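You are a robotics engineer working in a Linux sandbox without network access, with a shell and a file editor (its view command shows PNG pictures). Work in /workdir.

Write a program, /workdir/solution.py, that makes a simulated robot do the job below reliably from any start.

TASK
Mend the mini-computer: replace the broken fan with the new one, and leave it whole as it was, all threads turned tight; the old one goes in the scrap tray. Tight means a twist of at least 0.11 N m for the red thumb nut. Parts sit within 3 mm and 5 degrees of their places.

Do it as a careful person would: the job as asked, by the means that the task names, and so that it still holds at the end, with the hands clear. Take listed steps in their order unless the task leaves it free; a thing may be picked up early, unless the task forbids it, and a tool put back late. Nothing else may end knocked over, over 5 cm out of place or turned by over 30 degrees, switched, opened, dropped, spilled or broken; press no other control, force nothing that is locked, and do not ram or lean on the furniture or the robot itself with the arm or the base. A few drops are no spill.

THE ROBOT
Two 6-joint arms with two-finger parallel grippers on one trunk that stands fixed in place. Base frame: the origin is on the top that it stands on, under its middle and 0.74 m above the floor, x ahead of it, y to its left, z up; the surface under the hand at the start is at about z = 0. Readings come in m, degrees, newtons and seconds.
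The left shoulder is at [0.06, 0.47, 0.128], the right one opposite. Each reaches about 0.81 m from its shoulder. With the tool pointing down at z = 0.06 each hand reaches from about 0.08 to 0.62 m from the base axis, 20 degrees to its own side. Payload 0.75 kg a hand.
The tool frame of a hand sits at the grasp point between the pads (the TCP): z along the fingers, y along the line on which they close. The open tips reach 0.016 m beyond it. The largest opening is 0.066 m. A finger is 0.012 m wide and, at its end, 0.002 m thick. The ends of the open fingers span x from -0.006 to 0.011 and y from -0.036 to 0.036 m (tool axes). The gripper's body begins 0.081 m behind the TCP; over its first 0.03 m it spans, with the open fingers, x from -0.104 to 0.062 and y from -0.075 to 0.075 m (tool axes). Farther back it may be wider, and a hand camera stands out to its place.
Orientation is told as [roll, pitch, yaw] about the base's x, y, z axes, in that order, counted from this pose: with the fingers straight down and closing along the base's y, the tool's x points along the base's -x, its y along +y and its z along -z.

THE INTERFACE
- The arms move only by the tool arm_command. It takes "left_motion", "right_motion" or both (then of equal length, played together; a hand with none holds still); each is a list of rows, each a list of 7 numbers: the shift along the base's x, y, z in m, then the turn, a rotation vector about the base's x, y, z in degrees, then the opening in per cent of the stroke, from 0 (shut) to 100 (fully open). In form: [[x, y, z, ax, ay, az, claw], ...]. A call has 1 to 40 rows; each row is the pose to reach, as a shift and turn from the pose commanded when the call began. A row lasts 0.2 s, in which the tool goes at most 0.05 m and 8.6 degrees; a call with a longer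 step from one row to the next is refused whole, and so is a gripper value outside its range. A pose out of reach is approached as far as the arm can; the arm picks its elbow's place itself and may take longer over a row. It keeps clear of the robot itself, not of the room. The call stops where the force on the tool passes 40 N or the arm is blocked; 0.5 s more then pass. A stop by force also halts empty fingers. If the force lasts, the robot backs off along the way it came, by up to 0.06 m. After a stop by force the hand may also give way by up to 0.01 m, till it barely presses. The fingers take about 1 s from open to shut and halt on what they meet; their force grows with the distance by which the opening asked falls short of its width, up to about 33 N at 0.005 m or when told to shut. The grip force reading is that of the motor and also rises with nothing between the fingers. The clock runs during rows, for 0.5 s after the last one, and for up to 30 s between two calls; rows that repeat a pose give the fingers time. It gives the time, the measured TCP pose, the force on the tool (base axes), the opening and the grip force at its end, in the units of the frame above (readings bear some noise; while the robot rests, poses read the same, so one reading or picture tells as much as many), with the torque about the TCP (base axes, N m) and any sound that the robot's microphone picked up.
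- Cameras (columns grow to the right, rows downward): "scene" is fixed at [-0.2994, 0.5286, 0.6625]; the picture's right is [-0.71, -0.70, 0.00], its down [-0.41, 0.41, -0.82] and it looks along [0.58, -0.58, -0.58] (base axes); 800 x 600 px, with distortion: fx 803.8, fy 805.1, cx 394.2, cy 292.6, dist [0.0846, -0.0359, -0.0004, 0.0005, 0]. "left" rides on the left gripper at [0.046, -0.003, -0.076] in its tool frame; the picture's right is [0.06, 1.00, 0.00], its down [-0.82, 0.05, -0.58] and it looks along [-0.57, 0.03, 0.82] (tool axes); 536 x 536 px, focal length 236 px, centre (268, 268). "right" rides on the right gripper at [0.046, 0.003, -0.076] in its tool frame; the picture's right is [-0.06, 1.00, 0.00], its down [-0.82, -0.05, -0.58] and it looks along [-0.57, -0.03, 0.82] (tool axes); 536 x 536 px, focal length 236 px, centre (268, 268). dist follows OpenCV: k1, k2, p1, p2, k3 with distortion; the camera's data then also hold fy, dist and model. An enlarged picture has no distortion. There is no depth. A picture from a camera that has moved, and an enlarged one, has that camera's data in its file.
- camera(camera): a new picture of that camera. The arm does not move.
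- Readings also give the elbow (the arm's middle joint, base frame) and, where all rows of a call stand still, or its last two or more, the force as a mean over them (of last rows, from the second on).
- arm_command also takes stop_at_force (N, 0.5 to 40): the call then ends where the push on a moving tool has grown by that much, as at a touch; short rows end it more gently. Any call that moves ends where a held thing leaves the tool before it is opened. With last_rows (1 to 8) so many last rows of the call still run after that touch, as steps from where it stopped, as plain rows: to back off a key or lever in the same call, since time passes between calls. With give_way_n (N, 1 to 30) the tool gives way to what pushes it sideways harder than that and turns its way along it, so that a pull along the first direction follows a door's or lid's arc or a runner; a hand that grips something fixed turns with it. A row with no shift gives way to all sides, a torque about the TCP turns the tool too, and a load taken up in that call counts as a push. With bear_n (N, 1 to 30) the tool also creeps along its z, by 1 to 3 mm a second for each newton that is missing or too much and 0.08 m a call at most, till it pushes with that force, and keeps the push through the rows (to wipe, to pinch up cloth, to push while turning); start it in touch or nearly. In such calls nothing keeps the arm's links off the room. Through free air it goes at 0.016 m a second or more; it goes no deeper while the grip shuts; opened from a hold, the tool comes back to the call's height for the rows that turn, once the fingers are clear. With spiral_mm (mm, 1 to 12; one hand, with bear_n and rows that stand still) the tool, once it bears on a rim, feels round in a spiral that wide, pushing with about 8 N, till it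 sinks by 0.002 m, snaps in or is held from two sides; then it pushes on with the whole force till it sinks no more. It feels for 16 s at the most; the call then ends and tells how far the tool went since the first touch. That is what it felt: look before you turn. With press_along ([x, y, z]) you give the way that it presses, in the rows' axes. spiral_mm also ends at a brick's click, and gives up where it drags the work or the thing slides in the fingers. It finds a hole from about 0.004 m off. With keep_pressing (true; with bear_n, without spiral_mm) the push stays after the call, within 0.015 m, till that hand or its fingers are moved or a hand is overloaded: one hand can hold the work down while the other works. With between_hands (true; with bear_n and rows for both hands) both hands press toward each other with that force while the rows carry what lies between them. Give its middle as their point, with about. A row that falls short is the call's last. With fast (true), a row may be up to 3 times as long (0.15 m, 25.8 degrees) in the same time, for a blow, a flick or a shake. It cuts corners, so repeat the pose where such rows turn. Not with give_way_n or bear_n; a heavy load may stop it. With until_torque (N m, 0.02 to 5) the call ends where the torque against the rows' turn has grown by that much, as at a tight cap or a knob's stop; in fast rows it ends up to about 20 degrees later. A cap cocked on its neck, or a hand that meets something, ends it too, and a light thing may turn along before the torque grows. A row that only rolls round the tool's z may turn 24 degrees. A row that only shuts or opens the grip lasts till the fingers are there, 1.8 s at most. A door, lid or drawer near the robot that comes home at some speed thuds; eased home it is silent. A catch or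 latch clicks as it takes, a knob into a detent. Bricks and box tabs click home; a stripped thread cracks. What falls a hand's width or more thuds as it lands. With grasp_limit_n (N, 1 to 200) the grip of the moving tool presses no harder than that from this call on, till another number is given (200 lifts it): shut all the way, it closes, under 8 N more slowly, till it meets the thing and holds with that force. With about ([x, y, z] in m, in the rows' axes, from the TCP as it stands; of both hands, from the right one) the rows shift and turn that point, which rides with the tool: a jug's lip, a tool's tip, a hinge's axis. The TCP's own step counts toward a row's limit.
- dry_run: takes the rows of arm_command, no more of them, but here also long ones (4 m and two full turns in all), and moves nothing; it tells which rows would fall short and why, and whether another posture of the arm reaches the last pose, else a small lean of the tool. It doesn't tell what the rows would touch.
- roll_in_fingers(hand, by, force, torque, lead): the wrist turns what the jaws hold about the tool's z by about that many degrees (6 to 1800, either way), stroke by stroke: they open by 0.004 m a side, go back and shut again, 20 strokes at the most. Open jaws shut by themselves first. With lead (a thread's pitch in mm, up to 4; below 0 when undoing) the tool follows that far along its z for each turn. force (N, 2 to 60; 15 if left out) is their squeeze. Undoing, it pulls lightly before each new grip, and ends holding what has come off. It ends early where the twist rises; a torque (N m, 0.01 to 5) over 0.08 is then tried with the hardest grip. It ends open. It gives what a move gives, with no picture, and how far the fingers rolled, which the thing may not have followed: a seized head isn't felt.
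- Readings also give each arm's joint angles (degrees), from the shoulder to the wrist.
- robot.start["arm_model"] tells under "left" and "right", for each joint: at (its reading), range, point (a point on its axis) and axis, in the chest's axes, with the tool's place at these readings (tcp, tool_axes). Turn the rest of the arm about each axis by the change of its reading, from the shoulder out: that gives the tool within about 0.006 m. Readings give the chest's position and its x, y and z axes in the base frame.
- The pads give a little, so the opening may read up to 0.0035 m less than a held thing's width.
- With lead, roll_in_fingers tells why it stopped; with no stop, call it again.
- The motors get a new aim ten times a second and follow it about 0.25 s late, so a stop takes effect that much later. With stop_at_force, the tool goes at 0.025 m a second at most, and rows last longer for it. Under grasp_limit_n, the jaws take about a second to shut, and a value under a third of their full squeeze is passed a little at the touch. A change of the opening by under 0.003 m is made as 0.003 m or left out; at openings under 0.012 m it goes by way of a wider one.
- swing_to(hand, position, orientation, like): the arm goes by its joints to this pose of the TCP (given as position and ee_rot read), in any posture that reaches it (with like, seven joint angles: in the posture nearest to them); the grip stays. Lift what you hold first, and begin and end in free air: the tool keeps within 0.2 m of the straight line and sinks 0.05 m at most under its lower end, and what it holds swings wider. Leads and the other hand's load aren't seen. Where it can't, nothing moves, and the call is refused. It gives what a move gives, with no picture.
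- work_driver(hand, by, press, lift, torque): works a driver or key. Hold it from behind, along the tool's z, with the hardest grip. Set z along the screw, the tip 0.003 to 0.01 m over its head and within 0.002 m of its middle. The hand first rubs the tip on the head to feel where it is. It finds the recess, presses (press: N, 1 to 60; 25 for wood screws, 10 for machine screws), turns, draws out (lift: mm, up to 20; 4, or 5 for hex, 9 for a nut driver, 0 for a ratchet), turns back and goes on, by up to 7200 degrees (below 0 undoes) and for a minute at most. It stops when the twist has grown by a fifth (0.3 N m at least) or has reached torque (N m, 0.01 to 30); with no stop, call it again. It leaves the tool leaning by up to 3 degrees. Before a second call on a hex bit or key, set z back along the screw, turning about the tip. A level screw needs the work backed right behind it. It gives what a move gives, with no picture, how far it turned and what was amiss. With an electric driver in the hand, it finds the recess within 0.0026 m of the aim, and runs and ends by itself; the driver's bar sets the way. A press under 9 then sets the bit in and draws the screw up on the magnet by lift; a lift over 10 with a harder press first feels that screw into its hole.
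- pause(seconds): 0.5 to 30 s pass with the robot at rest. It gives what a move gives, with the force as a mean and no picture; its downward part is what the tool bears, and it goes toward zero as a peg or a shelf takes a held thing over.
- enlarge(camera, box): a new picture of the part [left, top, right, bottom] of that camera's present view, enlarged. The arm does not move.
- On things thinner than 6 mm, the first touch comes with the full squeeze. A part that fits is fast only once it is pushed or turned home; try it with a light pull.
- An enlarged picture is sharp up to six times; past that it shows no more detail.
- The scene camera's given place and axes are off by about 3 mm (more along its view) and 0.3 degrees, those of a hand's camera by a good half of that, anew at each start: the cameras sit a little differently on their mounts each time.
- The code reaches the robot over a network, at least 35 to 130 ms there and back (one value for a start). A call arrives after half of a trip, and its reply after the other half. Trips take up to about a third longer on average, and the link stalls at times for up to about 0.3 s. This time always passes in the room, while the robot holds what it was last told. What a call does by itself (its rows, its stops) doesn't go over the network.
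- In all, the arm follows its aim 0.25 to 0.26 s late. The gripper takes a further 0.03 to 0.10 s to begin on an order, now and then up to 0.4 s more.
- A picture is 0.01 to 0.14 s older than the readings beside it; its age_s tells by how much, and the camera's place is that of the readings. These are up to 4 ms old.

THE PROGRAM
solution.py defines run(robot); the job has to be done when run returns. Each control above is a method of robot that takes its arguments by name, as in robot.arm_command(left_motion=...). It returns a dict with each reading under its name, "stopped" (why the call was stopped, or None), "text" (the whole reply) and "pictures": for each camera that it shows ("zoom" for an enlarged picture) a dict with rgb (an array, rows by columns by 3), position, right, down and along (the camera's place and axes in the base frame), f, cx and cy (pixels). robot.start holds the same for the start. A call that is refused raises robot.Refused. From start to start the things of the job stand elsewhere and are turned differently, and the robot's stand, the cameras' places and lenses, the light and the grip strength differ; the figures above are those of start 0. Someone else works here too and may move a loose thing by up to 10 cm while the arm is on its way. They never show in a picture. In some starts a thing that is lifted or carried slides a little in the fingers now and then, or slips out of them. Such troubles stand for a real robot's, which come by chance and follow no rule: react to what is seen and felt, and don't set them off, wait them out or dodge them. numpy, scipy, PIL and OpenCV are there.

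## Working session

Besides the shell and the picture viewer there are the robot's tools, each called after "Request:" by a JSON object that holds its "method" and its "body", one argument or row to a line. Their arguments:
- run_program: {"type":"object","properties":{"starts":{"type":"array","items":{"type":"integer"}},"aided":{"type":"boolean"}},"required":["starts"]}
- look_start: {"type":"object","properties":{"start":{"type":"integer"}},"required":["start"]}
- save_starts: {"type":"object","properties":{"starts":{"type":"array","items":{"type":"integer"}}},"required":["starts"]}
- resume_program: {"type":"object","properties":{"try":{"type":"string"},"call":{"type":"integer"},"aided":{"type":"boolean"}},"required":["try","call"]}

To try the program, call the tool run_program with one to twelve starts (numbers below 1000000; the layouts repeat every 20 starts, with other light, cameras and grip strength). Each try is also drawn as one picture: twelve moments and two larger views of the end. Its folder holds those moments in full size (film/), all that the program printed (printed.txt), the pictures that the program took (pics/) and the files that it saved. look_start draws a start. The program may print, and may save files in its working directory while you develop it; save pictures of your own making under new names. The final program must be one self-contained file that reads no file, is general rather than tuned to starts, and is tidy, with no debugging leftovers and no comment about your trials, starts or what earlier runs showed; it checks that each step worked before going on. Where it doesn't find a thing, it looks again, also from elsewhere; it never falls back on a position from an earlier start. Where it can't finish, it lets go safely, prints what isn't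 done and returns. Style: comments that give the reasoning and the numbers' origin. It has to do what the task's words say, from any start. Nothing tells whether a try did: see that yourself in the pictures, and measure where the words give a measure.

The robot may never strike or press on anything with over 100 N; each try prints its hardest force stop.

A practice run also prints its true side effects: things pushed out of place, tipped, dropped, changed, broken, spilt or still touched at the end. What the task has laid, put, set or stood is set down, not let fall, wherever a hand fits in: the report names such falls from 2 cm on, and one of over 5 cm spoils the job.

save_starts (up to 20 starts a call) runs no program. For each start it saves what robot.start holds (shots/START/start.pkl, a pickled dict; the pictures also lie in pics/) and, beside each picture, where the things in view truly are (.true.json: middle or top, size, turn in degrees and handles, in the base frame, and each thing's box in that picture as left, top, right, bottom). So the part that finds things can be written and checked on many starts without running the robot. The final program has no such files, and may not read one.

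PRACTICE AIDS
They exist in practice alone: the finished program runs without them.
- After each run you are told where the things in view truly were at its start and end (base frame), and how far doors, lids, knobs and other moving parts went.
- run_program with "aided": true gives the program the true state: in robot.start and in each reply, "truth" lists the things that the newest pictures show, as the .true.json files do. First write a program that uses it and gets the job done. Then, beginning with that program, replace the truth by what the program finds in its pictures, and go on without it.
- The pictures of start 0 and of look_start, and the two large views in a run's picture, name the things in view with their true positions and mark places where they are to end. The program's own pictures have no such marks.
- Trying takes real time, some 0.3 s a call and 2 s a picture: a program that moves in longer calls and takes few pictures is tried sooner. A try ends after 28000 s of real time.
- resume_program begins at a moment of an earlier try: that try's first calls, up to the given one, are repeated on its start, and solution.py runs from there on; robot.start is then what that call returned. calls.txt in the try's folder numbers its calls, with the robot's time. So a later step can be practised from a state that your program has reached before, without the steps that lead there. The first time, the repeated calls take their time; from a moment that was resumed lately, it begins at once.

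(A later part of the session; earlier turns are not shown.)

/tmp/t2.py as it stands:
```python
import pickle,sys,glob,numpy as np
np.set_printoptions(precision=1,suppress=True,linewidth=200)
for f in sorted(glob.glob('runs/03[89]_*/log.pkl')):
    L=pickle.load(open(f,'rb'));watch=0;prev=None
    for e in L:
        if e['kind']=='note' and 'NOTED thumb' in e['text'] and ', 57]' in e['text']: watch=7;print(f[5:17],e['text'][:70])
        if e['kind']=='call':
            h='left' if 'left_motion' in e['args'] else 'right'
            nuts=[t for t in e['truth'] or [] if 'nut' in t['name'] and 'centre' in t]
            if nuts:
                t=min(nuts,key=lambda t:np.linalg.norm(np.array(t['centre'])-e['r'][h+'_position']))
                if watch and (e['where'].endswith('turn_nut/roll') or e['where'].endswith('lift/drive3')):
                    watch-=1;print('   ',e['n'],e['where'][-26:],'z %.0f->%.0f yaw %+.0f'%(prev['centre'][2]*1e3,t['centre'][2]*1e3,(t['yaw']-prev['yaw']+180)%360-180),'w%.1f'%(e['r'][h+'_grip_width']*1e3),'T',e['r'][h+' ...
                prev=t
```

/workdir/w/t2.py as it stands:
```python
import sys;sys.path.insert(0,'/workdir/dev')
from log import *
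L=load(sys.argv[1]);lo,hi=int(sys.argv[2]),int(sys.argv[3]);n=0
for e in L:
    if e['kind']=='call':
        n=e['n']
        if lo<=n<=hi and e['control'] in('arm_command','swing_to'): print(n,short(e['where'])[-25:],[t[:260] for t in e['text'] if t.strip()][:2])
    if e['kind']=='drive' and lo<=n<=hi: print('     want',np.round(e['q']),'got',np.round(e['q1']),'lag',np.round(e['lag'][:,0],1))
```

```bash
cd /workdir; sed -i "s/if e\['kind'\]=='call':/if e['kind']=='call' and e['control']=='arm_command':/" /tmp/t2.py; python3 /tmp/t2.py
```

```text
038_start440 NOTED thumb nut c[107.  97.  52.] tilt 3 on None askew True | true [([
    308 ide/take/lift2/lift/drive3 z 57->64 yaw +0 w16.6 T -0.03 F -3.5  
    309 ide/take/lift2/lift/drive3 z 64->76 yaw +0 w16.6 T 0.02 F -4.2  
    341 ide/take/lift2/lift/drive3 z 7->7 yaw +0 w53.4 T 0.0 F -5.4  
    342 ide/take/lift2/lift/drive3 z 7->7 yaw +0 w53.4 T 0.0 F -5.3  
    374 ide/take/lift2/lift/drive3 z 7->7 yaw +0 w45.7 T -0.01 F -2.4  
    375 ide/take/lift2/lift/drive3 z 7->7 yaw +0 w45.7 T -0.02 F -4.0  
    412 rap/take/lift2/lift/drive3 z 7->7 yaw +0 w48.8 T 0.03 F -4.2  
038_start446 NOTED thumb nut c[274. 153.  58.] tilt 5 on case askew False | true [(
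    173 move/unscrew/turn_nut/roll z 57->57 yaw +1 w15.0 T -0.23 F 5.2  
    174 /unscrew/lift2/lift/drive3 z 57->67 yaw +0 w15.0 T 0.04 F -4.1  
    175 /unscrew/lift2/lift/drive3 z 67->78 yaw +0 w15.0 T 0.04 F -4.4  
    210 move/unscrew/turn_nut/roll z 52->52 yaw +159 w16.8 T -0.01 F 5.4  
    217 move/unscrew/turn_nut/roll z 52->53 yaw +160 w15.7 T -0.01 F -0.4  
    224 move/unscrew/turn_nut/roll z 53->53 yaw +159 w16.8 T -0.05 F 8.3  
    231 move/unscrew/turn_nut/roll z 53->53 yaw +159 w15.7 T -0.04 F 2.5  
038_start446 NOTED thumb nut c[371.  21.  55.] tilt 1 on case askew False | true [(
    361 move/unscrew/turn_nut/roll z 57->57 yaw +20 w8.8 T -0.09 F 0.8  
    370 move/unscrew/turn_nut/roll z 57->57 yaw +4 w0.0 T 0.01 F -1.6 stopped in row 7 (left hand): the held t 
    397 move/unscrew/turn_nut/roll z 57->57 yaw -4 w0.0 T 0.04 F -0.7 stopped in row 7 (left hand): the held t 
    422 move/unscrew/turn_nut/roll z 57->57 yaw +8 w15.4 T -0.16 F 8.4  
    431 move/unscrew/turn_nut/roll z 57->57 yaw +1 w16.1 T -0.01 F -1.1  
    442 move/unscrew/turn_nut/roll z 57->57 yaw +5 w0.0 T -0.01 F 1.5 stopped in row 7 (left hand): the held t 
    469 move/unscrew/turn_nut/roll z 57->57 yaw +160 w16.8 T -0.03 F 2.8  
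038_start447 NOTED thumb nut c[326. 205.  57.] tilt 1 on case askew False | true [(
    182 move/unscrew/turn_nut/roll z 57->57 yaw +1 w0.0 T 0.02 F -0.4 stopped in row 7 (left hand): the held t 
    205 move/unscrew/turn_nut/roll z 57->57 yaw -11 w0.0 T 0.01 F 2.7 stopped in row 7 (left hand): the held t 
    228 move/unscrew/turn_nut/roll z 57->57 yaw +159 w16.7 T -0.01 F 7.0  
    237 move/unscrew/turn_nut/roll z 57->57 yaw +157 w15.6 T 0.01 F 3.7  
    244 move/unscrew/turn_nut/roll z 57->57 yaw +160 w16.7 T -0.01 F 8.9  
    245 /unscrew/lift2/lift/drive3 z 57->64 yaw +0 w16.7 T -0.01 F -4.1  
    246 /unscrew/lift2/lift/drive3 z 64->76 yaw -1 w16.7 T -0.02 F -3.6  
038_start449 NOTED thumb nut c[313.  35.  60.] tilt 0 on None askew True | true [([
    359 ide/take/lift2/lift/drive3 z 57->64 yaw +0 w16.2 T -0.03 F -2.9  
    360 ide/take/lift2/lift/drive3 z 64->72 yaw +0 w16.2 T 0.02 F -3.8  
    391 ide/take/lift2/lift/drive3 z 7->7 yaw +0 w53.5 T 0.0 F -6.3  
    392 ide/take/lift2/lift/drive3 z 7->7 yaw +0 w53.5 T -0.03 F -6.2  
    435 ide/take/lift2/lift/drive3 z 7->7 yaw +0 w53.7 T -0.03 F -5.5  
    436 ide/take/lift2/lift/drive3 z 7->7 yaw +0 w53.7 T 0.02 F -4.9  
    465 ide/take/lift2/lift/drive3 z 7->7 yaw +0 w45.9 T -0.02 F -4.3  
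038_start450 NOTED thumb nut c[321. 160.  55.] tilt 0 on case askew False | true [(
    182 move/unscrew/turn_nut/roll z 57->57 yaw -14 w0.0 T 0.02 F 0.4 stopped in row 7 (left hand): the held t 
    206 move/unscrew/turn_nut/roll z 57->57 yaw +160 w15.8 T 0.02 F 7.6  
    213 move/unscrew/turn_nut/roll z 57->57 yaw +159 w16.7 T -0.03 F 0.2  
    220 move/unscrew/turn_nut/roll z 57->57 yaw +160 w15.8 T 0.0 F 8.2  
    233 move/unscrew/turn_nut/roll z 57->57 yaw +160 w16.7 T 0.02 F 1.0  
    240 move/unscrew/turn_nut/roll z 57->57 yaw +160 w15.8 T 0.02 F 4.2  
    249 move/unscrew/turn_nut/roll z 57->57 yaw +160 w16.7 T 0.05 F 2.1  
039_start452 NOTED thumb nut c[273. 165.  52.] tilt 3 on case askew False | true [(
    192 move/unscrew/turn_nut/roll z 57->57 yaw +1 w11.3 T -0.14 F 3.8  
    199 move/unscrew/turn_nut/roll z 57->57 yaw +2 w11.4 T -0.24 F 5.3  
    206 move/unscrew/turn_nut/roll z 57->57 yaw +159 w16.2 T -0.03 F 2.6  
    213 move/unscrew/turn_nut/roll z 57->57 yaw +160 w16.5 T 0.03 F 2.2  
    220 move/unscrew/turn_nut/roll z 57->57 yaw +158 w16.1 T -0.02 F 3.0  
    227 move/unscrew/turn_nut/roll z 57->57 yaw +160 w16.6 T -0.04 F 3.5  
    234 move/unscrew/turn_nut/roll z 57->57 yaw +159 w15.8 T 0.0 F 3.5  
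039_start452 NOTED thumb nut c[364.  30.  56.] tilt 0 on case askew False | true [(
    644 move/unscrew/turn_nut/roll z 57->57 yaw -3 w0.0 T -0.06 F 1.2 stopped in row 7 (left hand): the held t 
    671 move/unscrew/turn_nut/roll z 57->57 yaw -2 w0.0 T -0.01 F 1.1 stopped in row 7 (left hand): the held t 
    698 move/unscrew/turn_nut/roll z 57->57 yaw +3 w0.0 T -0.02 F -0.4 stopped in row 6 (left hand): the held t 
    722 move/unscrew/turn_nut/roll z 57->57 yaw -67 w0.0 T -0.01 F 1.7 stopped in row 6 (left hand): the held t 
    754 move/unscrew/turn_nut/roll z 57->57 yaw +160 w16.8 T 0.0 F 2.6  
    761 move/unscrew/turn_nut/roll z 57->57 yaw +159 w15.6 T 0.01 F 3.6  
    768 move/unscrew/turn_nut/roll z 57->59 yaw +160 w16.8 T 0.01 F -3.0  
039_start454 NOTED thumb nut c[331. 108.  59.] tilt 1 on None askew True | true [([
    178 ide/take/lift2/lift/drive3 z 57->59 yaw -3 w15.8 T -0.03 F -8.8  
    179 ide/take/lift2/lift/drive3 z 59->64 yaw -2 w16.0 T -0.04 F -11.5  
039_start455 NOTED thumb nut c[366. 193.  60.] tilt 1 on case askew False | true [(
    180 move/unscrew/turn_nut/roll z 57->57 yaw -1 w0.0 T 0.04 F -0.5 stopped in row 7 (left hand): the held t 
    205 move/unscrew/turn_nut/roll z 57->57 yaw -4 w0.0 T 0.05 F 0.4 stopped in row 6 (left hand): the held t 
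    233 move/unscrew/turn_nut/roll z 57->57 yaw -12 w0.0 T 0.05 F 1.0 stopped in row 7 (left hand): the held t 
    259 move/unscrew/turn_nut/roll z 57->57 yaw -3 w0.0 T 0.05 F 0.8 stopped in row 7 (left hand): the held t 
    284 move/unscrew/turn_nut/roll z 57->57 yaw -14 w0.0 T 0.02 F -0.1 stopped in row 6 (left hand): the held t 
    308 move/unscrew/turn_nut/roll z 57->57 yaw +159 w15.8 T -0.02 F 6.3  
    309 /unscrew/lift2/lift/drive3 z 57->63 yaw +0 w15.8 T 0.01 F -3.5  
039_start455 NOTED thumb nut c[262.  82.  61.] tilt 1 on None askew True | true [([
    506 ide/take/lift2/lift/drive3 z 57->61 yaw +0 w16.5 T 0.05 F -4.0  
    507 ide/take/lift2/lift/drive3 z 61->72 yaw +0 w16.5 T 0.01 F -3.9  
    538 ide/take/lift2/lift/drive3 z 7->7 yaw +0 w53.5 T 0.03 F -6.5  
    539 ide/take/lift2/lift/drive3 z 7->7 yaw +0 w53.5 T 0.01 F -4.8  
    571 ide/take/lift2/lift/drive3 z 7->7 yaw +0 w45.9 T 0.01 F -2.9  
    572 ide/take/lift2/lift/drive3 z 7->7 yaw +0 w45.9 T 0.03 F -3.5  
    603 ide/take/lift2/lift/drive3 z 7->7 yaw +0 w48.8 T 0.0 F -3.3  pop
039_start456 NOTED thumb nut c[260. 156.  59.] tilt 1 on case askew False | true [(
    364 move/unscrew/turn_nut/roll z 57->57 yaw -2 w0.0 T -0.03 F 0.8 stopped in row 7 (left hand): the held t 
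    389 move/unscrew/turn_nut/roll z 57->57 yaw +3 w0.0 T -0.02 F 0.0 stopped in row 7 (left hand): the held t 
    416 move/unscrew/turn_nut/roll z 57->57 yaw +160 w16.7 T -0.01 F 11.1  
    417 /unscrew/lift2/lift/drive3 z 57->65 yaw +0 w16.7 T 0.02 F -3.3  
    418 /unscrew/lift2/lift/drive3 z 65->78 yaw +0 w16.7 T 0.01 F -4.1  
    450 ide/take/lift2/lift/drive3 z 7->7 yaw +0 w53.6 T 0.05 F -5.1  
    451 ide/take/lift2/lift/drive3 z 7->7 yaw +0 w53.6 T 0.0 F -4.5  
039_start457 NOTED thumb nut c[435.  40.  55.] tilt 3 on case askew False | true [(
    221 move/unscrew/turn_nut/roll z 57->57 yaw -26 w0.0 T -0.02 F -0.5 stopped in row 6 (left hand): the held t 
    251 move/unscrew/turn_nut/roll z 57->57 yaw +159 w16.0 T 0.01 F 2.7  
    258 move/unscrew/turn_nut/roll z 58->58 yaw +160 w16.8 T -0.01 F 0.6  
    263 move/unscrew/turn_nut/roll z 57->60 yaw +160 w16.5 T -0.03 F -0.4  
    264 turn_nut/lift2/lift/drive3 z 60->70 yaw +0 w16.5 T -0.01 F -3.8  
    265 turn_nut/lift2/lift/drive3 z 70->80 yaw +0 w16.5 T 0.01 F -2.6  
    303 move/unscrew/turn_nut/roll z 52->52 yaw +158 w16.5 T -0.06 F 5.1  
039_start457 NOTED thumb nut c[244.  68.  60.] tilt 2 on case askew False | true [(
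    462 move/unscrew/turn_nut/roll z 57->57 yaw +3 w0.0 T 0.03 F -0.7 stopped in row 7 (left hand): the held t 
    488 move/unscrew/turn_nut/roll z 57->57 yaw -9 w0.0 T -0.01 F 0.6 stopped in row 6 (left hand): the held t 
    514 move/unscrew/turn_nut/roll z 57->57 yaw +159 w16.8 T -0.03 F 5.8  
    515 /unscrew/lift2/lift/drive3 z 57->63 yaw +0 w16.8 T 0.03 F -3.3  
    516 /unscrew/lift2/lift/drive3 z 63->76 yaw +0 w16.8 T 0.04 F -3.2  
    545 ide/take/lift2/lift/drive3 z 7->7 yaw +0 w53.5 T 0.06 F -4.1  
    546 ide/take/lift2/lift/drive3 z 7->7 yaw +0 w53.5 T 0.09 F -4.8  
039_start461 NOTED thumb nut c[238. 292.  58.] tilt 4 on case askew False | true [(
    346 move/unscrew/turn_nut/roll z 57->57 yaw +0 w0.0 T 0.01 F -0.6 stopped in row 7 (left hand): the held t 
    372 move/unscrew/turn_nut/roll z 57->57 yaw +0 w14.8 T -0.28 F 7.1  
    373 /unscrew/lift2/lift/drive3 z 57->65 yaw +0 w14.8 T -0.01 F -3.1  
    374 /unscrew/lift2/lift/drive3 z 65->76 yaw +0 w15.4 T -0.01 F -3.2  
    405 ide/take/lift2/lift/drive3 z 7->7 yaw +0 w53.4 T 0.0 F -5.4  
    406 ide/take/lift2/lift/drive3 z 7->7 yaw +0 w53.4 T 0.03 F -5.8  
    439 ide/take/lift2/lift/drive3 z 7->7 yaw +0 w45.8 T -0.04 F -4.1  
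039_start462 NOTED thumb nut c[361. 196.  56.] tilt 0 on case askew False | true [(
    200 move/unscrew/turn_nut/roll z 57->57 yaw +1 w0.0 T -0.03 F 3.0 stopped in row 7 (left hand): the held t 
    224 move/unscrew/turn_nut/roll z 57->57 yaw -16 w0.0 T 0.04 F 1.0 stopped in row 7 (left hand): the held t 
    248 move/unscrew/turn_nut/roll z 57->57 yaw +160 w16.7 T -0.01 F 6.1  
    255 move/unscrew/turn_nut/roll z 57->57 yaw +160 w15.6 T -0.04 F 1.8  
    262 move/unscrew/turn_nut/roll z 57->57 yaw +160 w16.7 T 0.01 F 3.2  
    273 move/unscrew/turn_nut/roll z 57->57 yaw +160 w15.6 T 0.01 F 1.1  
    282 move/unscrew/turn_nut/roll z 57->57 yaw +161 w16.7 T -0.02 F 2.7  
039_start462 NOTED thumb nut c[222. 250.  53.] tilt 1 on None askew True | true [([
    474 ide/take/lift2/lift/drive3 z 57->63 yaw +0 w16.3 T -0.04 F -3.5  
    475 ide/take/lift2/lift/drive3 z 63->76 yaw +0 w16.3 T 0.0 F -3.6  
    506 ide/take/lift2/lift/drive3 z 7->7 yaw +0 w53.6 T -0.01 F -5.8  
    507 ide/take/lift2/lift/drive3 z 7->7 yaw +0 w53.6 T 0.02 F -5.6  
    538 ide/take/lift2/lift/drive3 z 7->7 yaw +0 w46.0 T 0.02 F -3.7  
    539 ide/take/lift2/lift/drive3 z 7->7 yaw +0 w46.0 T 0.01 F -3.3  
    572 ide/take/lift2/lift/drive3 z 7->7 yaw +0 w48.6 T -0.01 F -3.8  pop
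```

```bash
cd /workdir; grep -H "While clearing up" runs/0[23]*/printed.txt | grep -v start454 | cut -c6-130 | sed 's/printed.txt:While clearing up//' | awk '{$NF="";print}' | sort | uniq -c | sort -k2 | tail -50; python3 dev/log.py 039_start462 799 850 | grep -v "drive3" | cut -c1-170 | head -70
```

```text
     11 027_start205/: the new fan is nowhere to be seen. 
      1 027_start207/: the broken fan is nowhere to be seen. 
      1 027_start211/: the broken fan isn't where it was. 
      8 028_start211/: a pose is out of the left arm's 
     10 028_start212/: a pose is out of the left arm's 
      1 028_start212/: the left arm was stopped (stopped in row 12 (left hand): the force on the tool 
      1 028_start214/: the right arm was stopped (stopped in row 1 (right hand): the held thing left 
      6 029_start301/: a pose is out of the left arm's reach. 
      1 029_start301/: the left arm was stopped (stopped in row 11 (left hand): the arm was blocked; 
      1 029_start301/: the left arm was stopped (stopped in row 16 (left hand): the force on the tool 
      1 029_start301/: the left arm was stopped (stopped in row 2 (left hand): the force on the tool 
      1 029_start301/: the left arm was stopped (stopped in row 4 (left hand): the arm was blocked 
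      1 029_start301/: the left arm was stopped (stopped in row 4 (left hand): the force on the tool 
      1 029_start301/: the left arm was stopped (stopped in row 7 (left hand): the arm was blocked; 
      1 029_start301/: the left arm was stopped (stopped in row 9 (left hand): the arm was blocked; 
     14 029_start303/: a pose is out of the right arm's reach. 
      1 029_start308/: the left arm was stopped (stopped in row 1 (left hand): the held thing left the 
     14 031_start340/: the right arm was stopped (stopped in row 2 (right hand): the force on the tool 
      2 031_start343/: the right arm fell short of a pose. 
      1 031_start343/: the right arm was stopped (stopped in row 11 (right hand): the arm was blocked; 
      2 031_start343/: the right arm was stopped (stopped in row 12 (right hand): the arm was blocked; 
      3 031_start343/: the right arm was stopped (stopped in row 13 (right hand): the arm was blocked; 
      2 031_start343/: the right arm was stopped (stopped in row 15 (right hand): the arm was blocked; 
      2 031_start343/: the right arm was stopped (stopped in row 16 (right hand): the arm was blocked; 
      1 031_start343/: the right arm was stopped (stopped in row 17 (right hand): the arm was blocked; 
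      1 031_start343/: the right arm was stopped (stopped in row 9 (right hand): the arm was blocked; 
      1 031_start349/: the left arm was stopped (stopped in row 5 (left hand): the arm was blocked 
      2 032_start303/: the right arm was stopped (stopped in row 10 (right hand): the arm was blocked; 
      1 032_start303/: the right arm was stopped (stopped in row 11 (right hand): the arm was blocked; 
      2 032_start303/: the right arm was stopped (stopped in row 13 (right hand): the arm was blocked; 
      3 032_start303/: the right arm was stopped (stopped in row 14 (right hand): the arm was blocked; 
      1 032_start303/: the right arm was stopped (stopped in row 15 (right hand): the arm was blocked; 
      5 032_start303/: the right arm was stopped (stopped in row 16 (right hand): the arm was blocked; 
      1 032_start343/: the right arm was stopped (stopped in row 10 (right hand): the arm was blocked; 
      1 032_start343/: the right arm was stopped (stopped in row 11 (right hand): the arm was blocked; 
      2 032_start343/: the right arm was stopped (stopped in row 12 (right hand): the arm was blocked; 
      3 032_start343/: the right arm was stopped (stopped in row 13 (right hand): the arm was blocked; 
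      2 032_start343/: the right arm was stopped (stopped in row 14 (right hand): the arm was blocked; 
      3 032_start343/: the right arm was stopped (stopped in row 15 (right hand): the arm was blocked; 
      2 032_start343/: the right arm was stopped (stopped in row 16 (right hand): the arm was blocked; 
     13 032_start349/: the right arm fell short of a pose. 
      1 039_start455/: the thumb nut is nowhere to be seen. 
      1 039_start461/: the thumb nut is nowhere to be seen. 
      8 039_start462/: the thumb nut is nowhere to be seen. 
805 t1087 _s/survey/hunt/set_fingers l 1 (296.3 425.8 252.4 y-0.3 t1.5) F [3, 0, 0] Tz 0.00 w65.7   
   808 fit#1453 _s/survey/hunt/level LID (287.1 213.1 41.3 y-69.5 t0.2) d [-5.3, -1.8, -0.7, -0.2, 0.1, 0.5] m0.86 s0.83
   809 fit#1455 _s/survey/hunt/ASKEW STANDING_NUT (306.2 85.2 49.3 y-69.5 t0.0) d [-61.2, -96.4, 19.3, 0.0, 0.0, -69.5] m0.00 s0.00
   809 fit#1456 _s/survey/hunt/ASKEW FLIPPED_NUT (463.6 161.0 63.3 y0.0 t0.0) d [96.3, -20.6, 33.3, 147.9, -102.6, -0.0] m0.00 s0.00
   809 fit#1457 _s/survey/hunt/ASKEW LYING_NUT (286.2 123.0 56.3 y-49.5 t90.0) d [-81.1, -58.6, 26.3, 83.8, -38.7, -38.7] m0.00 s0.00
   809 NOTE _s/survey/hunt/<genexpr> support STANDING_NUT_SHAPE tilt 0 [0.]
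   812 fit#1463 _s/survey/hunt/level LID (297.2 216.6 42.0 y-69.8 t0.1) d [10.0, 3.1, -0.0, 0.0, -0.1, -0.3] m0.73 s0.70
   813 fit#1465 _s/survey/hunt/ASKEW STANDING_NUT (278.3 224.3 49.9 y-69.8 t0.0) d [-89.0, 42.7, 19.9, 0.0, 0.0, -69.8] m0.00 s0.00
   813 fit#1466 _s/survey/hunt/ASKEW FLIPPED_NUT (280.7 229.4 63.9 y0.0 t0.0) d [-86.6, 47.9, 33.9, 147.6, -103.0, -0.0] m0.00 s0.00
   813 fit#1467 _s/survey/hunt/ASKEW LYING_NUT (344.6 301.9 56.9 y-69.8 t90.0) d [-22.8, 120.4, 26.9, 77.7, -54.2, -54.2] m0.00 s0.00
   813 NOTE _s/survey/hunt/<genexpr> support STANDING_NUT_SHAPE tilt 0 [0. 0.]
   815 fit#1472 _s/survey/hunt/level LID (292.2 209.5 42.1 y-69.4 t0.1) d [-4.8, -7.1, 0.1, -0.1, -0.1, 0.4] m0.94 s0.94
   816 fit#1474 _s/survey/hunt/ASKEW STANDING_NUT (403.6 275.1 49.1 y-69.4 t0.0) d [36.3, 93.6, 19.1, 0.0, 0.0, -69.4] m0.00 s0.00
   816 fit#1475 _s/survey/hunt/ASKEW FLIPPED_NUT (406.9 272.1 63.1 y0.0 t0.0) d [39.6, 90.6, 33.1, 148.0, -102.5, -0.0] m0.00 s0.00
   816 fit#1476 _s/survey/hunt/ASKEW LYING_NUT (405.7 95.3 56.1 y30.6 t90.0) d [38.4, -86.2, 26.1, 87.7, 24.0, 24.0] m0.00 s0.00
   816 NOTE _s/survey/hunt/<genexpr> support STANDING_NUT_SHAPE tilt 0 [0. 0. 0.]
   819 fit#1482 _s/survey/hunt/level LID (293.0 218.8 42.6 y-69.8 t0.1) d [0.9, 9.1, 0.6, -0.1, 0.0, -0.4] m1.00 s0.82
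   820 fit#1484 _s/survey/hunt/ASKEW STANDING_NUT (246.5 165.8 49.6 y-69.8 t0.0) d [-120.9, -15.7, 19.6, 0.0, 0.0, -69.8] m0.00 s0.00
   820 fit#1485 _s/survey/hunt/ASKEW FLIPPED_NUT (250.1 150.1 63.6 y0.0 t0.0) d [-117.2, -31.4, 33.6, 147.6, -103.0, -0.0] m0.00 s0.00
   820 fit#1486 _s/survey/hunt/ASKEW LYING_NUT (274.6 253.0 56.6 y50.2 t90.0) d [-92.7, 71.4, 26.6, 83.7, 39.2, 39.2] m0.00 s0.00
   820 NOTE _s/survey/hunt/<genexpr> support STANDING_NUT_SHAPE tilt 0 [0. 0. 0. 0.]
821 t1183 _s/survey/find/set_fingers l 1 (248.5 159.9 160.9 y9.8 t0.9) F [2, -3, 1] Tz 0.03 w65.7   
   823 fit#1492 recover/_s/survey/find STANDING_NUT (144.6 196.6 0.0 y-70.3 t0.0) d [-105.4, -3.4, 0.0, 0.0, 0.0, 0.0] m0.00 s0.26
824 t1186 _s/survey/find/set_fingers l 1 (248.9 201.3 190.5 y0.2 t1.0) F [2, -4, 1] Tz 0.00 w65.7   
   826 fit#1497 recover/_s/survey/find STANDING_NUT (441.2 90.2 0.0 y-70.3 t0.0) d [61.2, -159.8, 0.0, 0.0, 0.0, 0.0] m0.00 s0.31
827 t1189 _s/survey/find/set_fingers l 1 (384.1 251.3 191.3 y0.2 t1.3) F [-4, 3, -2] Tz 0.03 w65.7   
   829 fit#1502 recover/_s/survey/find STANDING_NUT (223.3 -125.9 0.0 y-80.9 t0.1) d [23.3, -175.9, 0.0, -0.1, 0.1, -10.6] m0.32 s1.00
830 t1194 _s/survey/find/set_fingers l 1 (195.0 49.1 189.1 y-0.3 t1.2) F [-2, 5, -2] Tz -0.03 w65.7   
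   832 fit#1507 recover/_s/survey/find STANDING_NUT (492.6 -48.6 0.0 y-70.3 t0.0) d [132.6, -98.6, 0.0, 0.0, 0.0, 0.0] m0.00 s0.13
835 t1201 _s/survey/find/set_fingers r 1 (297.5 -422.4 251.8 y-0.2 t1.1) F [-1, 0, 0] Tz 0.00 w65.0   
   838 fit#1518 recover/_s/survey/find STANDING_NUT (161.2 -155.1 -0.0 y-84.2 t0.0) d [-38.8, -55.1, -0.0, 0.0, 0.0, -14.0] m0.26 s1.00
839 t1207 _s/survey/find/set_fingers r 1 (201.9 -99.8 190.2 y-0.1 t2.6) F [-2, -4, -2] Tz 0.01 w65.0   
   841 fit#1523 recover/_s/survey/find STANDING_NUT (480.0 -146.0 -0.0 y-114.7 t0.2) d [120.0, -26.0, -0.0, -0.1, 0.1, -44.4] m0.50 s0.74
845 t1215 _s/survey/find/set_fingers l 1 (296.1 425.7 255.0 y-0.2 t1.6) F [2, 0, 0] Tz 0.00 w65.7   
   848 fit#1536 recover/_s/survey/find STANDING_NUT (138.1 492.2 -0.0 y-70.3 t0.0) d [-111.9, 112.2, -0.0, -0.0, 0.0, -0.0] m0.05 s0.29
   848 MISHAP _run/recover/_s/survey/find/__init__ ('the thumb nut is nowhere to be seen',)
```

```bash
cd /workdir; cat dev/fits.py; ls runs/039_start462/pics | sed -n '1,12p'; ls runs/039_start462/pics | wc -l; grep -n "TRAY" src/25_shapes.py; sed -n 140,175p src/20_vision.py
```

```text
"""fits.py run cols size fit-indices...: draws fits"""
import sys;sys.path.insert(0,'/workdir/dev')
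from log import *
def picfile(run,L,i):
    fs=sorted([f for f in glob.glob(f'/workdir/runs/{run}'+'/pics/*.png') if not f.split('/')[-1].startswith('000_')],key=lambda f:int(f.split('/')[-1].split('_')[0]))
    return fs[sum('pic' in x and x['kind']=='call' for x in L[:i])]
def getview(run,L,e):
    c=L[e['pic']];f=picfile(run,L,e['pic'])
    v=View(dict(c['pic'],rgb=cv2.imread(f)[:,:,::-1].copy()),e['cam']);v.hidden=cv2.imdecode(e['hidden'],0);return v,c['n']
if __name__=='__main__':
    run=sys.argv[1];L=load(run);ims=[];sz=int(sys.argv[3]);crop='-c' in sys.argv
    for i in [x for x in sys.argv[4:] if x[0]!='-']:
        e=L[int(i)];v,n=getview(run,L,e);E=G[e['shape']].edges
        k=2 if crop else 1
        im=draw(G,v,[(E,e['pose'])],k)
        if crop:
            uv=v.crossing(E,e['pose'])[1]*k;c=(uv.max(0)+uv.min(0))/2;h=int(max((uv.max(0)-uv.min(0)).max()*.65,80));im=cv2.getRectSubPix(im,(2*h,2*h),tuple(map(float,c)))
        im=cv2.resize(im,(sz,int(sz*im.shape[0]/im.shape[1])),interpolation=cv2.INTER_AREA);cv2.putText(im,f"#{i} n{n} m{e['match']:.2f}",(4,14),0,.45,(0,255,255));ims.append(im)
    sheet(G,ims,int(sys.argv[2]))
000_left.json
000_left.png
000_right.json
000_right.png
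000_scene.json
000_scene.png
008_scene.json
008_scene.png
009_left.json
009_left.png
010_right.json
010_right.png
642
191:TRAY_FLOOR, TRAY_SPACE = 4 * MM, np.array([57, 50, 40]) * MM
192:TRAY_SHAPE = Shape(rectangle((54.5, 47), 26, -REDDER, drop=21.5, corner=12), None,

    def index(self, uv):
        """The flat index of the nearest pixels, and whether these show the room."""
        ij = np.round(uv).astype(int)
        inside = ((ij >= 2) & (ij < self.size - 2)).all(-1)
        k = np.where(inside, ij[..., 1] * self.size[0] + ij[..., 0], 0)
        return k, inside & (self.hidden.ravel()[k] == 0)

    def slopes(self, blur):
        """The colour steps to the right and downward, spread over about blur pixels. Gentle
        slopes, such as the rim of a shadow, are left out."""
        sigma = 1.4 ** round(np.log(np.clip(blur, 0.7, 25)) / np.log(1.4))
        if sigma not in self.blurred:
            du, dv = (cv2.Sobel(np.log(self.smooth), -1, *d) / 8 for d in ((1, 0), (0, 1)))
            steep = (du ** 2 + dv ** 2).mean(-1, keepdims=True)
            keep = steep / (steep + 0.015 ** 2) * (self.hidden[..., None] == 0)
            self.blurred[sigma] = [cv2.GaussianBlur(d * keep, (0, 0), sigma).reshape(-1, 3)
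                                   * 2.5 * np.hypot(sigma, 1) for d in (du, dv)]
        return self.blurred[sigma]

    def crossing(self, edges, T):
        """The edge points of a shape at T, their pixels, their directions across and along, and their tones."""
        points, out, along, tone = edges.seen_from(apply(inv(T), self.pose[:3, 3]))
        uv, out, along = self.project(apply(T, [points, points + 1e-4 * out, points + 1e-4 * along]))
        along = (along - uv) / (norm(along - uv, axis=1, keepdims=True) + 1e-12)
        across = along[:, ::-1] * [1, -1]
        return points, uv, across * np.sign(((out - uv) * across).sum(1))[:, None], along, tone

    def steepness(self, T):
        """The cosine of the angle between the z axis of T and the way from it to the camera."""
        sight = self.pose[:3, 3] - T[:3, 3]
        return T[:3, 2] @ sight / norm(sight)


def strength(change, tone):
    """How strongly these colour changes go the expected way."""
```

```bash
cd /workdir; ls; wc -l src/*; cat src/55_look.py
```

```text
__pycache__
dev
pics
runs
shots
solution.py
src
start0
w
    97 src/10_geo.py
   368 src/20_vision.py
   193 src/25_shapes.py
    49 src/30_kin.py
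   154 src/40_arm.py
   206 src/45_eye.py
   275 src/50_bench.py
   243 src/55_look.py
   299 src/60_handling.py
   281 src/70_job.py
  2165 total


# ---------------------------------------------------------------- finding the things

def bare_cells(view):
    """The cells that show as bare bench: the largest patch of the picture without any edge, and
    other large ones of its colour. What is seen at under 23 degrees is left out."""
    light = np.log(cv2.GaussianBlur(view.smooth, (0, 0), 1.2))
    steep = np.hypot(*(cv2.Sobel(light.mean(-1), -1, *d) / 8 for d in ((1, 0), (0, 1))))
    even = cv2.erode(np.uint8((steep < 0.016) & (view.hidden == 0)), np.ones((3, 3)))
    k, seen = view.index(view.project(CELLS))
    seen &= norm(CELLS - view.pose[:3, 3], axis=-1) < 2.6 * view.pose[2, 3]
    patch = cv2.connectedComponents(even, connectivity=4)[1].ravel()[k] * seen
    size = np.r_[0, np.bincount(patch.ravel())[1:]]
    colour = light.reshape(-1, 3)[k]
    off = colour - np.median(colour[patch == size.argmax()], axis=0)
    as_light = abs(np.bincount(patch.ravel(), off.mean(-1).ravel())) < 0.2 * size
    return (as_light & (size > 200))[patch] & (np.ptp(off, axis=-1) < 0.12)


def box_round(view, point, radius):
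    """The square of a picture that shows all within radius of a point."""
    half = min(radius / view.pixel_size(point), view.size[0] / 2)
    middle = np.clip(view.project(point), half, view.size - half)
    return [int(v) for v in (*(middle - half), *(middle + half))]


class Sight(Bench):
    """Finds the things, and keeps their poses up to date."""

    def landmark(self, thing):
        """The thing whose fit tells best where this one is."""
        if self.case in (thing, thing.on):
            return self.lid if self.lid.on else self.case
        return thing

    def without_twin(self, view, thing):
        """The view with what could be taken for a thing hidden: the other nut, or the lid for the case."""
        for nut in self.nuts:
            if thing in self.nuts and nut is not thing and not nut.lost:
                view.hide(apply(nut.pose, nut.shape.body * [1.3, 1.3, 1]))
        if thing is self.case and not self.lid.lost and self.lid.pose[2, 3] == 0:
            view.hide(apply(self.lid.pose, self.lid.shape.body * [1.1, 1.1, 1]))
        return view

    def chart(self, *views):
        """Add these views to the map, and give the cells that they show bare. Gaps under 35 mm
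        wide are the shadows and rims of known things."""
        bare = np.any([bare_cells(view) for view in views], axis=0)
        self.ever_bare |= bare
        unknown = np.uint8(~self.ever_bare & (self.ground(CELLS, 0.03) == 0))
        self.strange = depth_in(cv2.morphologyEx(unknown, cv2.MORPH_OPEN, np.ones((7, 7))) > 0)
        return bare

    def without_clutter(self, view, thing):
        """The view with all hidden that is far from bare bench, for the leaflet has pictures of the parts."""
        view = copy.copy(view)
        view.blurred = {}
        view.hidden = view.hidden | (at_cells(self.strange, view.bench_points()) > thing.shape.radius + 0.015)
        return self.without_twin(view, thing)

    def survey(self):
        """With both hands out of the way, map the bare bench and find what is lost."""
        for arm in self.arms:
            self.go_home(arm)
        scene = View(self.link.call("camera", camera="scene")["pictures"]["scene"])
        for arm in self.arms:
            arm.hide_in(scene)
        bare = self.chart(scene, *(arm.view() for arm in self.arms))
        self.bare = cv2.morphologyEx(np.uint8(bare), cv2.MORPH_CLOSE, np.ones((3, 3))) > 0
        for thing in self.things:
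            if thing.lost:
                thing.searches += 1
                if not (isinstance(thing, Part) and thing.was_seen and self.hunt(thing)):
                    self.find(thing, scene)
                    if thing in self.nuts:
                        # From afar, a nut looks the same on either end.
                        self.hunt(thing)
                self.chart(scene)

    def find(self, thing, scene):
        """Search all the work area for a thing that lies level: in the scene picture, then from
        the hands at several places. The scene picture, which may mislead, is left out every other time."""
        mark = self.landmark(thing)
        shape = {self.new_fan: FAR_NEW_FAN_SHAPE, self.old_fan: FAR_OLD_FAN_SHAPE, self.duct: DUCT_SHAPE,
                 **dict.fromkeys(self.nuts, FALLEN_NUT_SHAPES[0])}.get(mark, mark.shape)
        if mark is self.lid and all(nut.on for nut in self.nuts):
            shape = SHUT_SHAPE
        height = mark.pose[2, 3] if mark.on else 0
        # Once the case is known, its two diagonals mustn't be mixed up.
        turn = 12 if self.case in (mark, mark.on) and not all(nut.on for nut in self.nuts) else 90
        places = [None] * (thing.searches % 2) + [(0.25, 0.2), (0.38, 0.25), (0.2, 0.05), (0.36, 0.05),
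                                                  (0.2, -0.1), (0.36, -0.12), (0.25, 0.38)]
        for place in places:
            guess = flat(*(place or (0.28, 0.06)), height, yaw_of(mark.pose))
            view, doubt = scene, [0.12, 0.12, 3 * MM, 0.4, 0.4, turn]
            if place:
                arm = self.nearest_arm(guess)
                self.clear_for(arm)
                arm.set_fingers(STROKE)
                self.travel(arm, flat(*place, CRUISE, 0) @ FINGERS_DOWN)
                view, doubt = arm.view(), arm.doubt(guess, 0.06, turn)
                self.chart(view)
            fit = locate(self.without_clutter(view, thing), shape, guess, doubt)
            if fit.match > 0.9 * shape.sure and fit.shown > 0.6:
                mark.seen_at(levelled(fit.pose, height))
                return
        raise Missing(thing, "is nowhere to be seen")

    def hunt(self, part):
        """Search for a part in any pose round where it fell or was last seen: from above, then
        from all sides. Gives whether it was found."""
        arm, (x, y) = self.nearest_arm(part.pose), part.pose[:2, 3]
        arm = self.arms[0] if self.arms[0].reaches(part.pose) else arm
        point, radius = np.array([x, y, 0.03]), 0.1 if part.searches % 3 else 0.16
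        self.clear_for(arm)
        arm.set_fingers(STROKE)
        # The camera looks under the gripper's body, so from the side that body is toward the part.
        above, aside = ([flat(x, y, 0.16, yaw + 50 * part.searches) @ FINGERS_DOWN @ pose((off, 0, 0))
                         for yaw in (0, 180, 90, 270)] for off in (0, 0.12))
        poses = [[arm.within(T, REACH - 0.035) for T in group] for group in (above, aside)]
        above, aside = ([T for T in group if self.awkwardness(arm, T, part) < 4] for group in poses)
        # From above, a nut looks the same on either end.
        above = above if part.shape.period or not aside else []
        # The views are kept in the case's frame, since the arm's sideways error differs between them.
        views, guesses, scores = [], [(part.shapes[1], part.seat)], [0]
        for T in above[:1] + aside + above[1:2]:
            self.travel(arm, T)
            view = arm.view()
            self.level(arm, view)
            self.chart(view)
            view = self.without_clutter(arm.view(box_round(view, point, radius + part.shape.radius / 2)), part)
            view.pose = inv(self.case.pose) @ view.pose
            views.append(view)
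            for shape in part.shapes[1:]:
                fit = locate_askew(view, shape, apply(inv(self.case.pose), point), radius)
                if fit.match > shape.least and -0.015 < apply(fit.pose, shape.body)[:, 2].min() < 0.065:
                    guesses.append((shape, fit.pose))
            scores, found = max((support(views, *guess) for guess in guesses), key=lambda pair: pair[0].sum())
            if len(views) > 1 and scores[1] > 1.1:
                break
        if np.mean(scores[:2]) < 0.9:
            return False
        self.note(part, max((self.case.pose @ found @ spun(yaw) for yaw in range(0, 360, part.shape.period or 360)),
                            key=lambda T: np.sum((T * part.pose)[:3, :3])))
        return True

    def nearest_seat(self, part, T):
        """The place on its thread that is nearest to a part at T, in the case's frame."""
        return raised(part.seat, np.clip(T[2, 3] - part.seat[2, 3], -part.thread, 0))

    def misfit(self, part, T):
        """How far a part at T is from its seat, in shares of the 3 mm and 5 degrees allowed."""
        miss = gap(self.case.pose @ self.nearest_seat(part, T), T)
        yaw = wrap(miss[5], part.shape.period) if part.shape.period else 0
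        return max(norm(miss[:2]) / (3 * MM), abs(miss[2]) / (3 * MM), tilt_of(T) / 5, abs(yaw) / 5)

    def note(self, part, T):
        """Take a part to lie at T: in its seat, scrapped, flat on the bench, or askew."""
        in_tray = inv(self.tray.pose) @ T
        if self.misfit(part, T) < 1:
            part.lay(self.nearest_seat(part, T), self.case)
        elif part is self.old_fan and (abs(apply(in_tray, part.shape.body)) < TRAY_SPACE).all():
            part.lay(in_tray, self.tray)
        elif tilt_of(T) < 7 and abs(T[2, 3]) < 8 * MM and not self.ground(T[:3, 3], 0, part):
            part.lay(levelled(T, 0))
        else:
            part.lay(T, askew=True)

    def level(self, arm, view):
        """Correct the arm's error by the case or the tray, if one of them is well in view."""
        for large in (self.landmark(self.case), self.tray):
            fit = locate(view, large.shape, large.pose, arm.doubt(large.pose, 8 * MM, 3))
            if fit.match > large.shape.least and fit.shown > 0.55:
                before = self.case.pose
                large.seen_at(arm.level_by(view, fit, large.pose[2, 3]))
                # What lies askew was measured from the case, and is seen off by as much.
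                for thing in self.things:
                    if thing.askew:
                        thing.local = self.case.pose @ inv(before) @ thing.local
                break

    def give_up_on(self, arm, thing):
        """A thing doesn't show in its place. Either it has left the case, or the case has moved."""
        if thing.on is self.case and thing is not self.landmark(self.case):
            before = self.case.pose
            self.look(arm, self.case, 4 * MM)
            if apart(before, self.case.pose) < 8 * MM:
                thing.lay(thing.pose, askew=True)
                thing.fast = False
        raise Missing(thing.on or thing)

    def look(self, arm, thing, shift=2 * MM, mark=None):
        """Correct a thing's pose, and the arm's error, by a picture from where the hand is."""
        mark = mark or self.landmark(thing)
        shape = mark.shape
        # A small thing's own fit is too poor in tilt, so a large one nearby has to give it.
        small = shape.radius < 0.05
        if mark.askew or small and mark not in self.nuts and arm.doubt(mark.pose, 0, 0)[3] > 1:
            self.level(arm, arm.view())
        view = self.without_twin(arm.view(CLOSE_UP if mark in self.nuts else None), mark)
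        if mark.askew:
            # A nut has only a few ways to rest, so its slant is known better than a picture tells it.
            slant = 1000 * shift if shape.period else 1.5
            fit = locate(view, shape, mark.pose, np.array([shift] * 3 + [slant, slant, 1000 * shift]))
            if fit.match < shape.sure:
                # Its pose came from several pictures, so another one has to fit this one clearly better.
                other = max((locate_askew(view, fallen, mark.pose[:3, 3], 0.03) for fallen in mark.shapes[1:]),
                            key=Fit.worth)
                fit = other if other.worth() > 1.55 * fit.worth() and other.match > shape.sure else fit
        else:
            steady = np.where(small, [1, 1, 1, 0.1, 0.1, 1], 1)
            fit = locate(view, shape, mark.pose, arm.doubt(mark.pose, shift, 2 + 300 * shift) * steady)
            if fit.match < shape.sure:
                # Someone may have moved it by up to 0.1 m.
                far = locate(view, shape, mark.pose, [0.04, 0.04, 4 * MM, 2.5, 2.5, 12] * steady)
                if far.shown > 0.3 and far.match > (shape.sure if far.shown > 0.55 else 0.93):
                    fit = far
        # Little shows of the case past the lid or from over a stud, and a fallen thing is partly in shade.
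        poor = 0.75 if mark.askew or arm.load in (self.lid, *self.nuts) else 1
        if fit.match < shape.least * poor or fit.shown < 0.06:
            self.give_up_on(arm, mark)
        if mark.askew:
            mark.lay(fit.pose, askew=True)
        else:
            mark.seen_at(arm.level_by(view, fit, mark.pose[2, 3], tilt=not small))
        return view

    def overlook(self, arm, T):
        """Take a hand, turned as in T, to where its camera sees the whole case, and look."""
        T = pose(self.case.pose[:3, 3] + 0.15 * UP - T[:3, 3]) @ T @ pose((-0.01, 0, 0))
        self.travel(arm, arm.within(T, REACH - 0.025))
        view = self.look(arm, self.case, 8 * MM)
        self.chart(view)
        return view

    def check_seat(self, part, view):
        """Make sure by this view that a part lies in its seat."""
        fit = locate(view, part.shape, part.pose, np.array([2 * MM, 2 * MM, 2 * MM, 2, 2, 3]))
        if fit.match < part.shape.least or self.misfit(part, fit.pose) > 1:
            part.lay(fit.pose, askew=True)
            part.fast = False
            raise Missing(part, "doesn't lie in its place")
```

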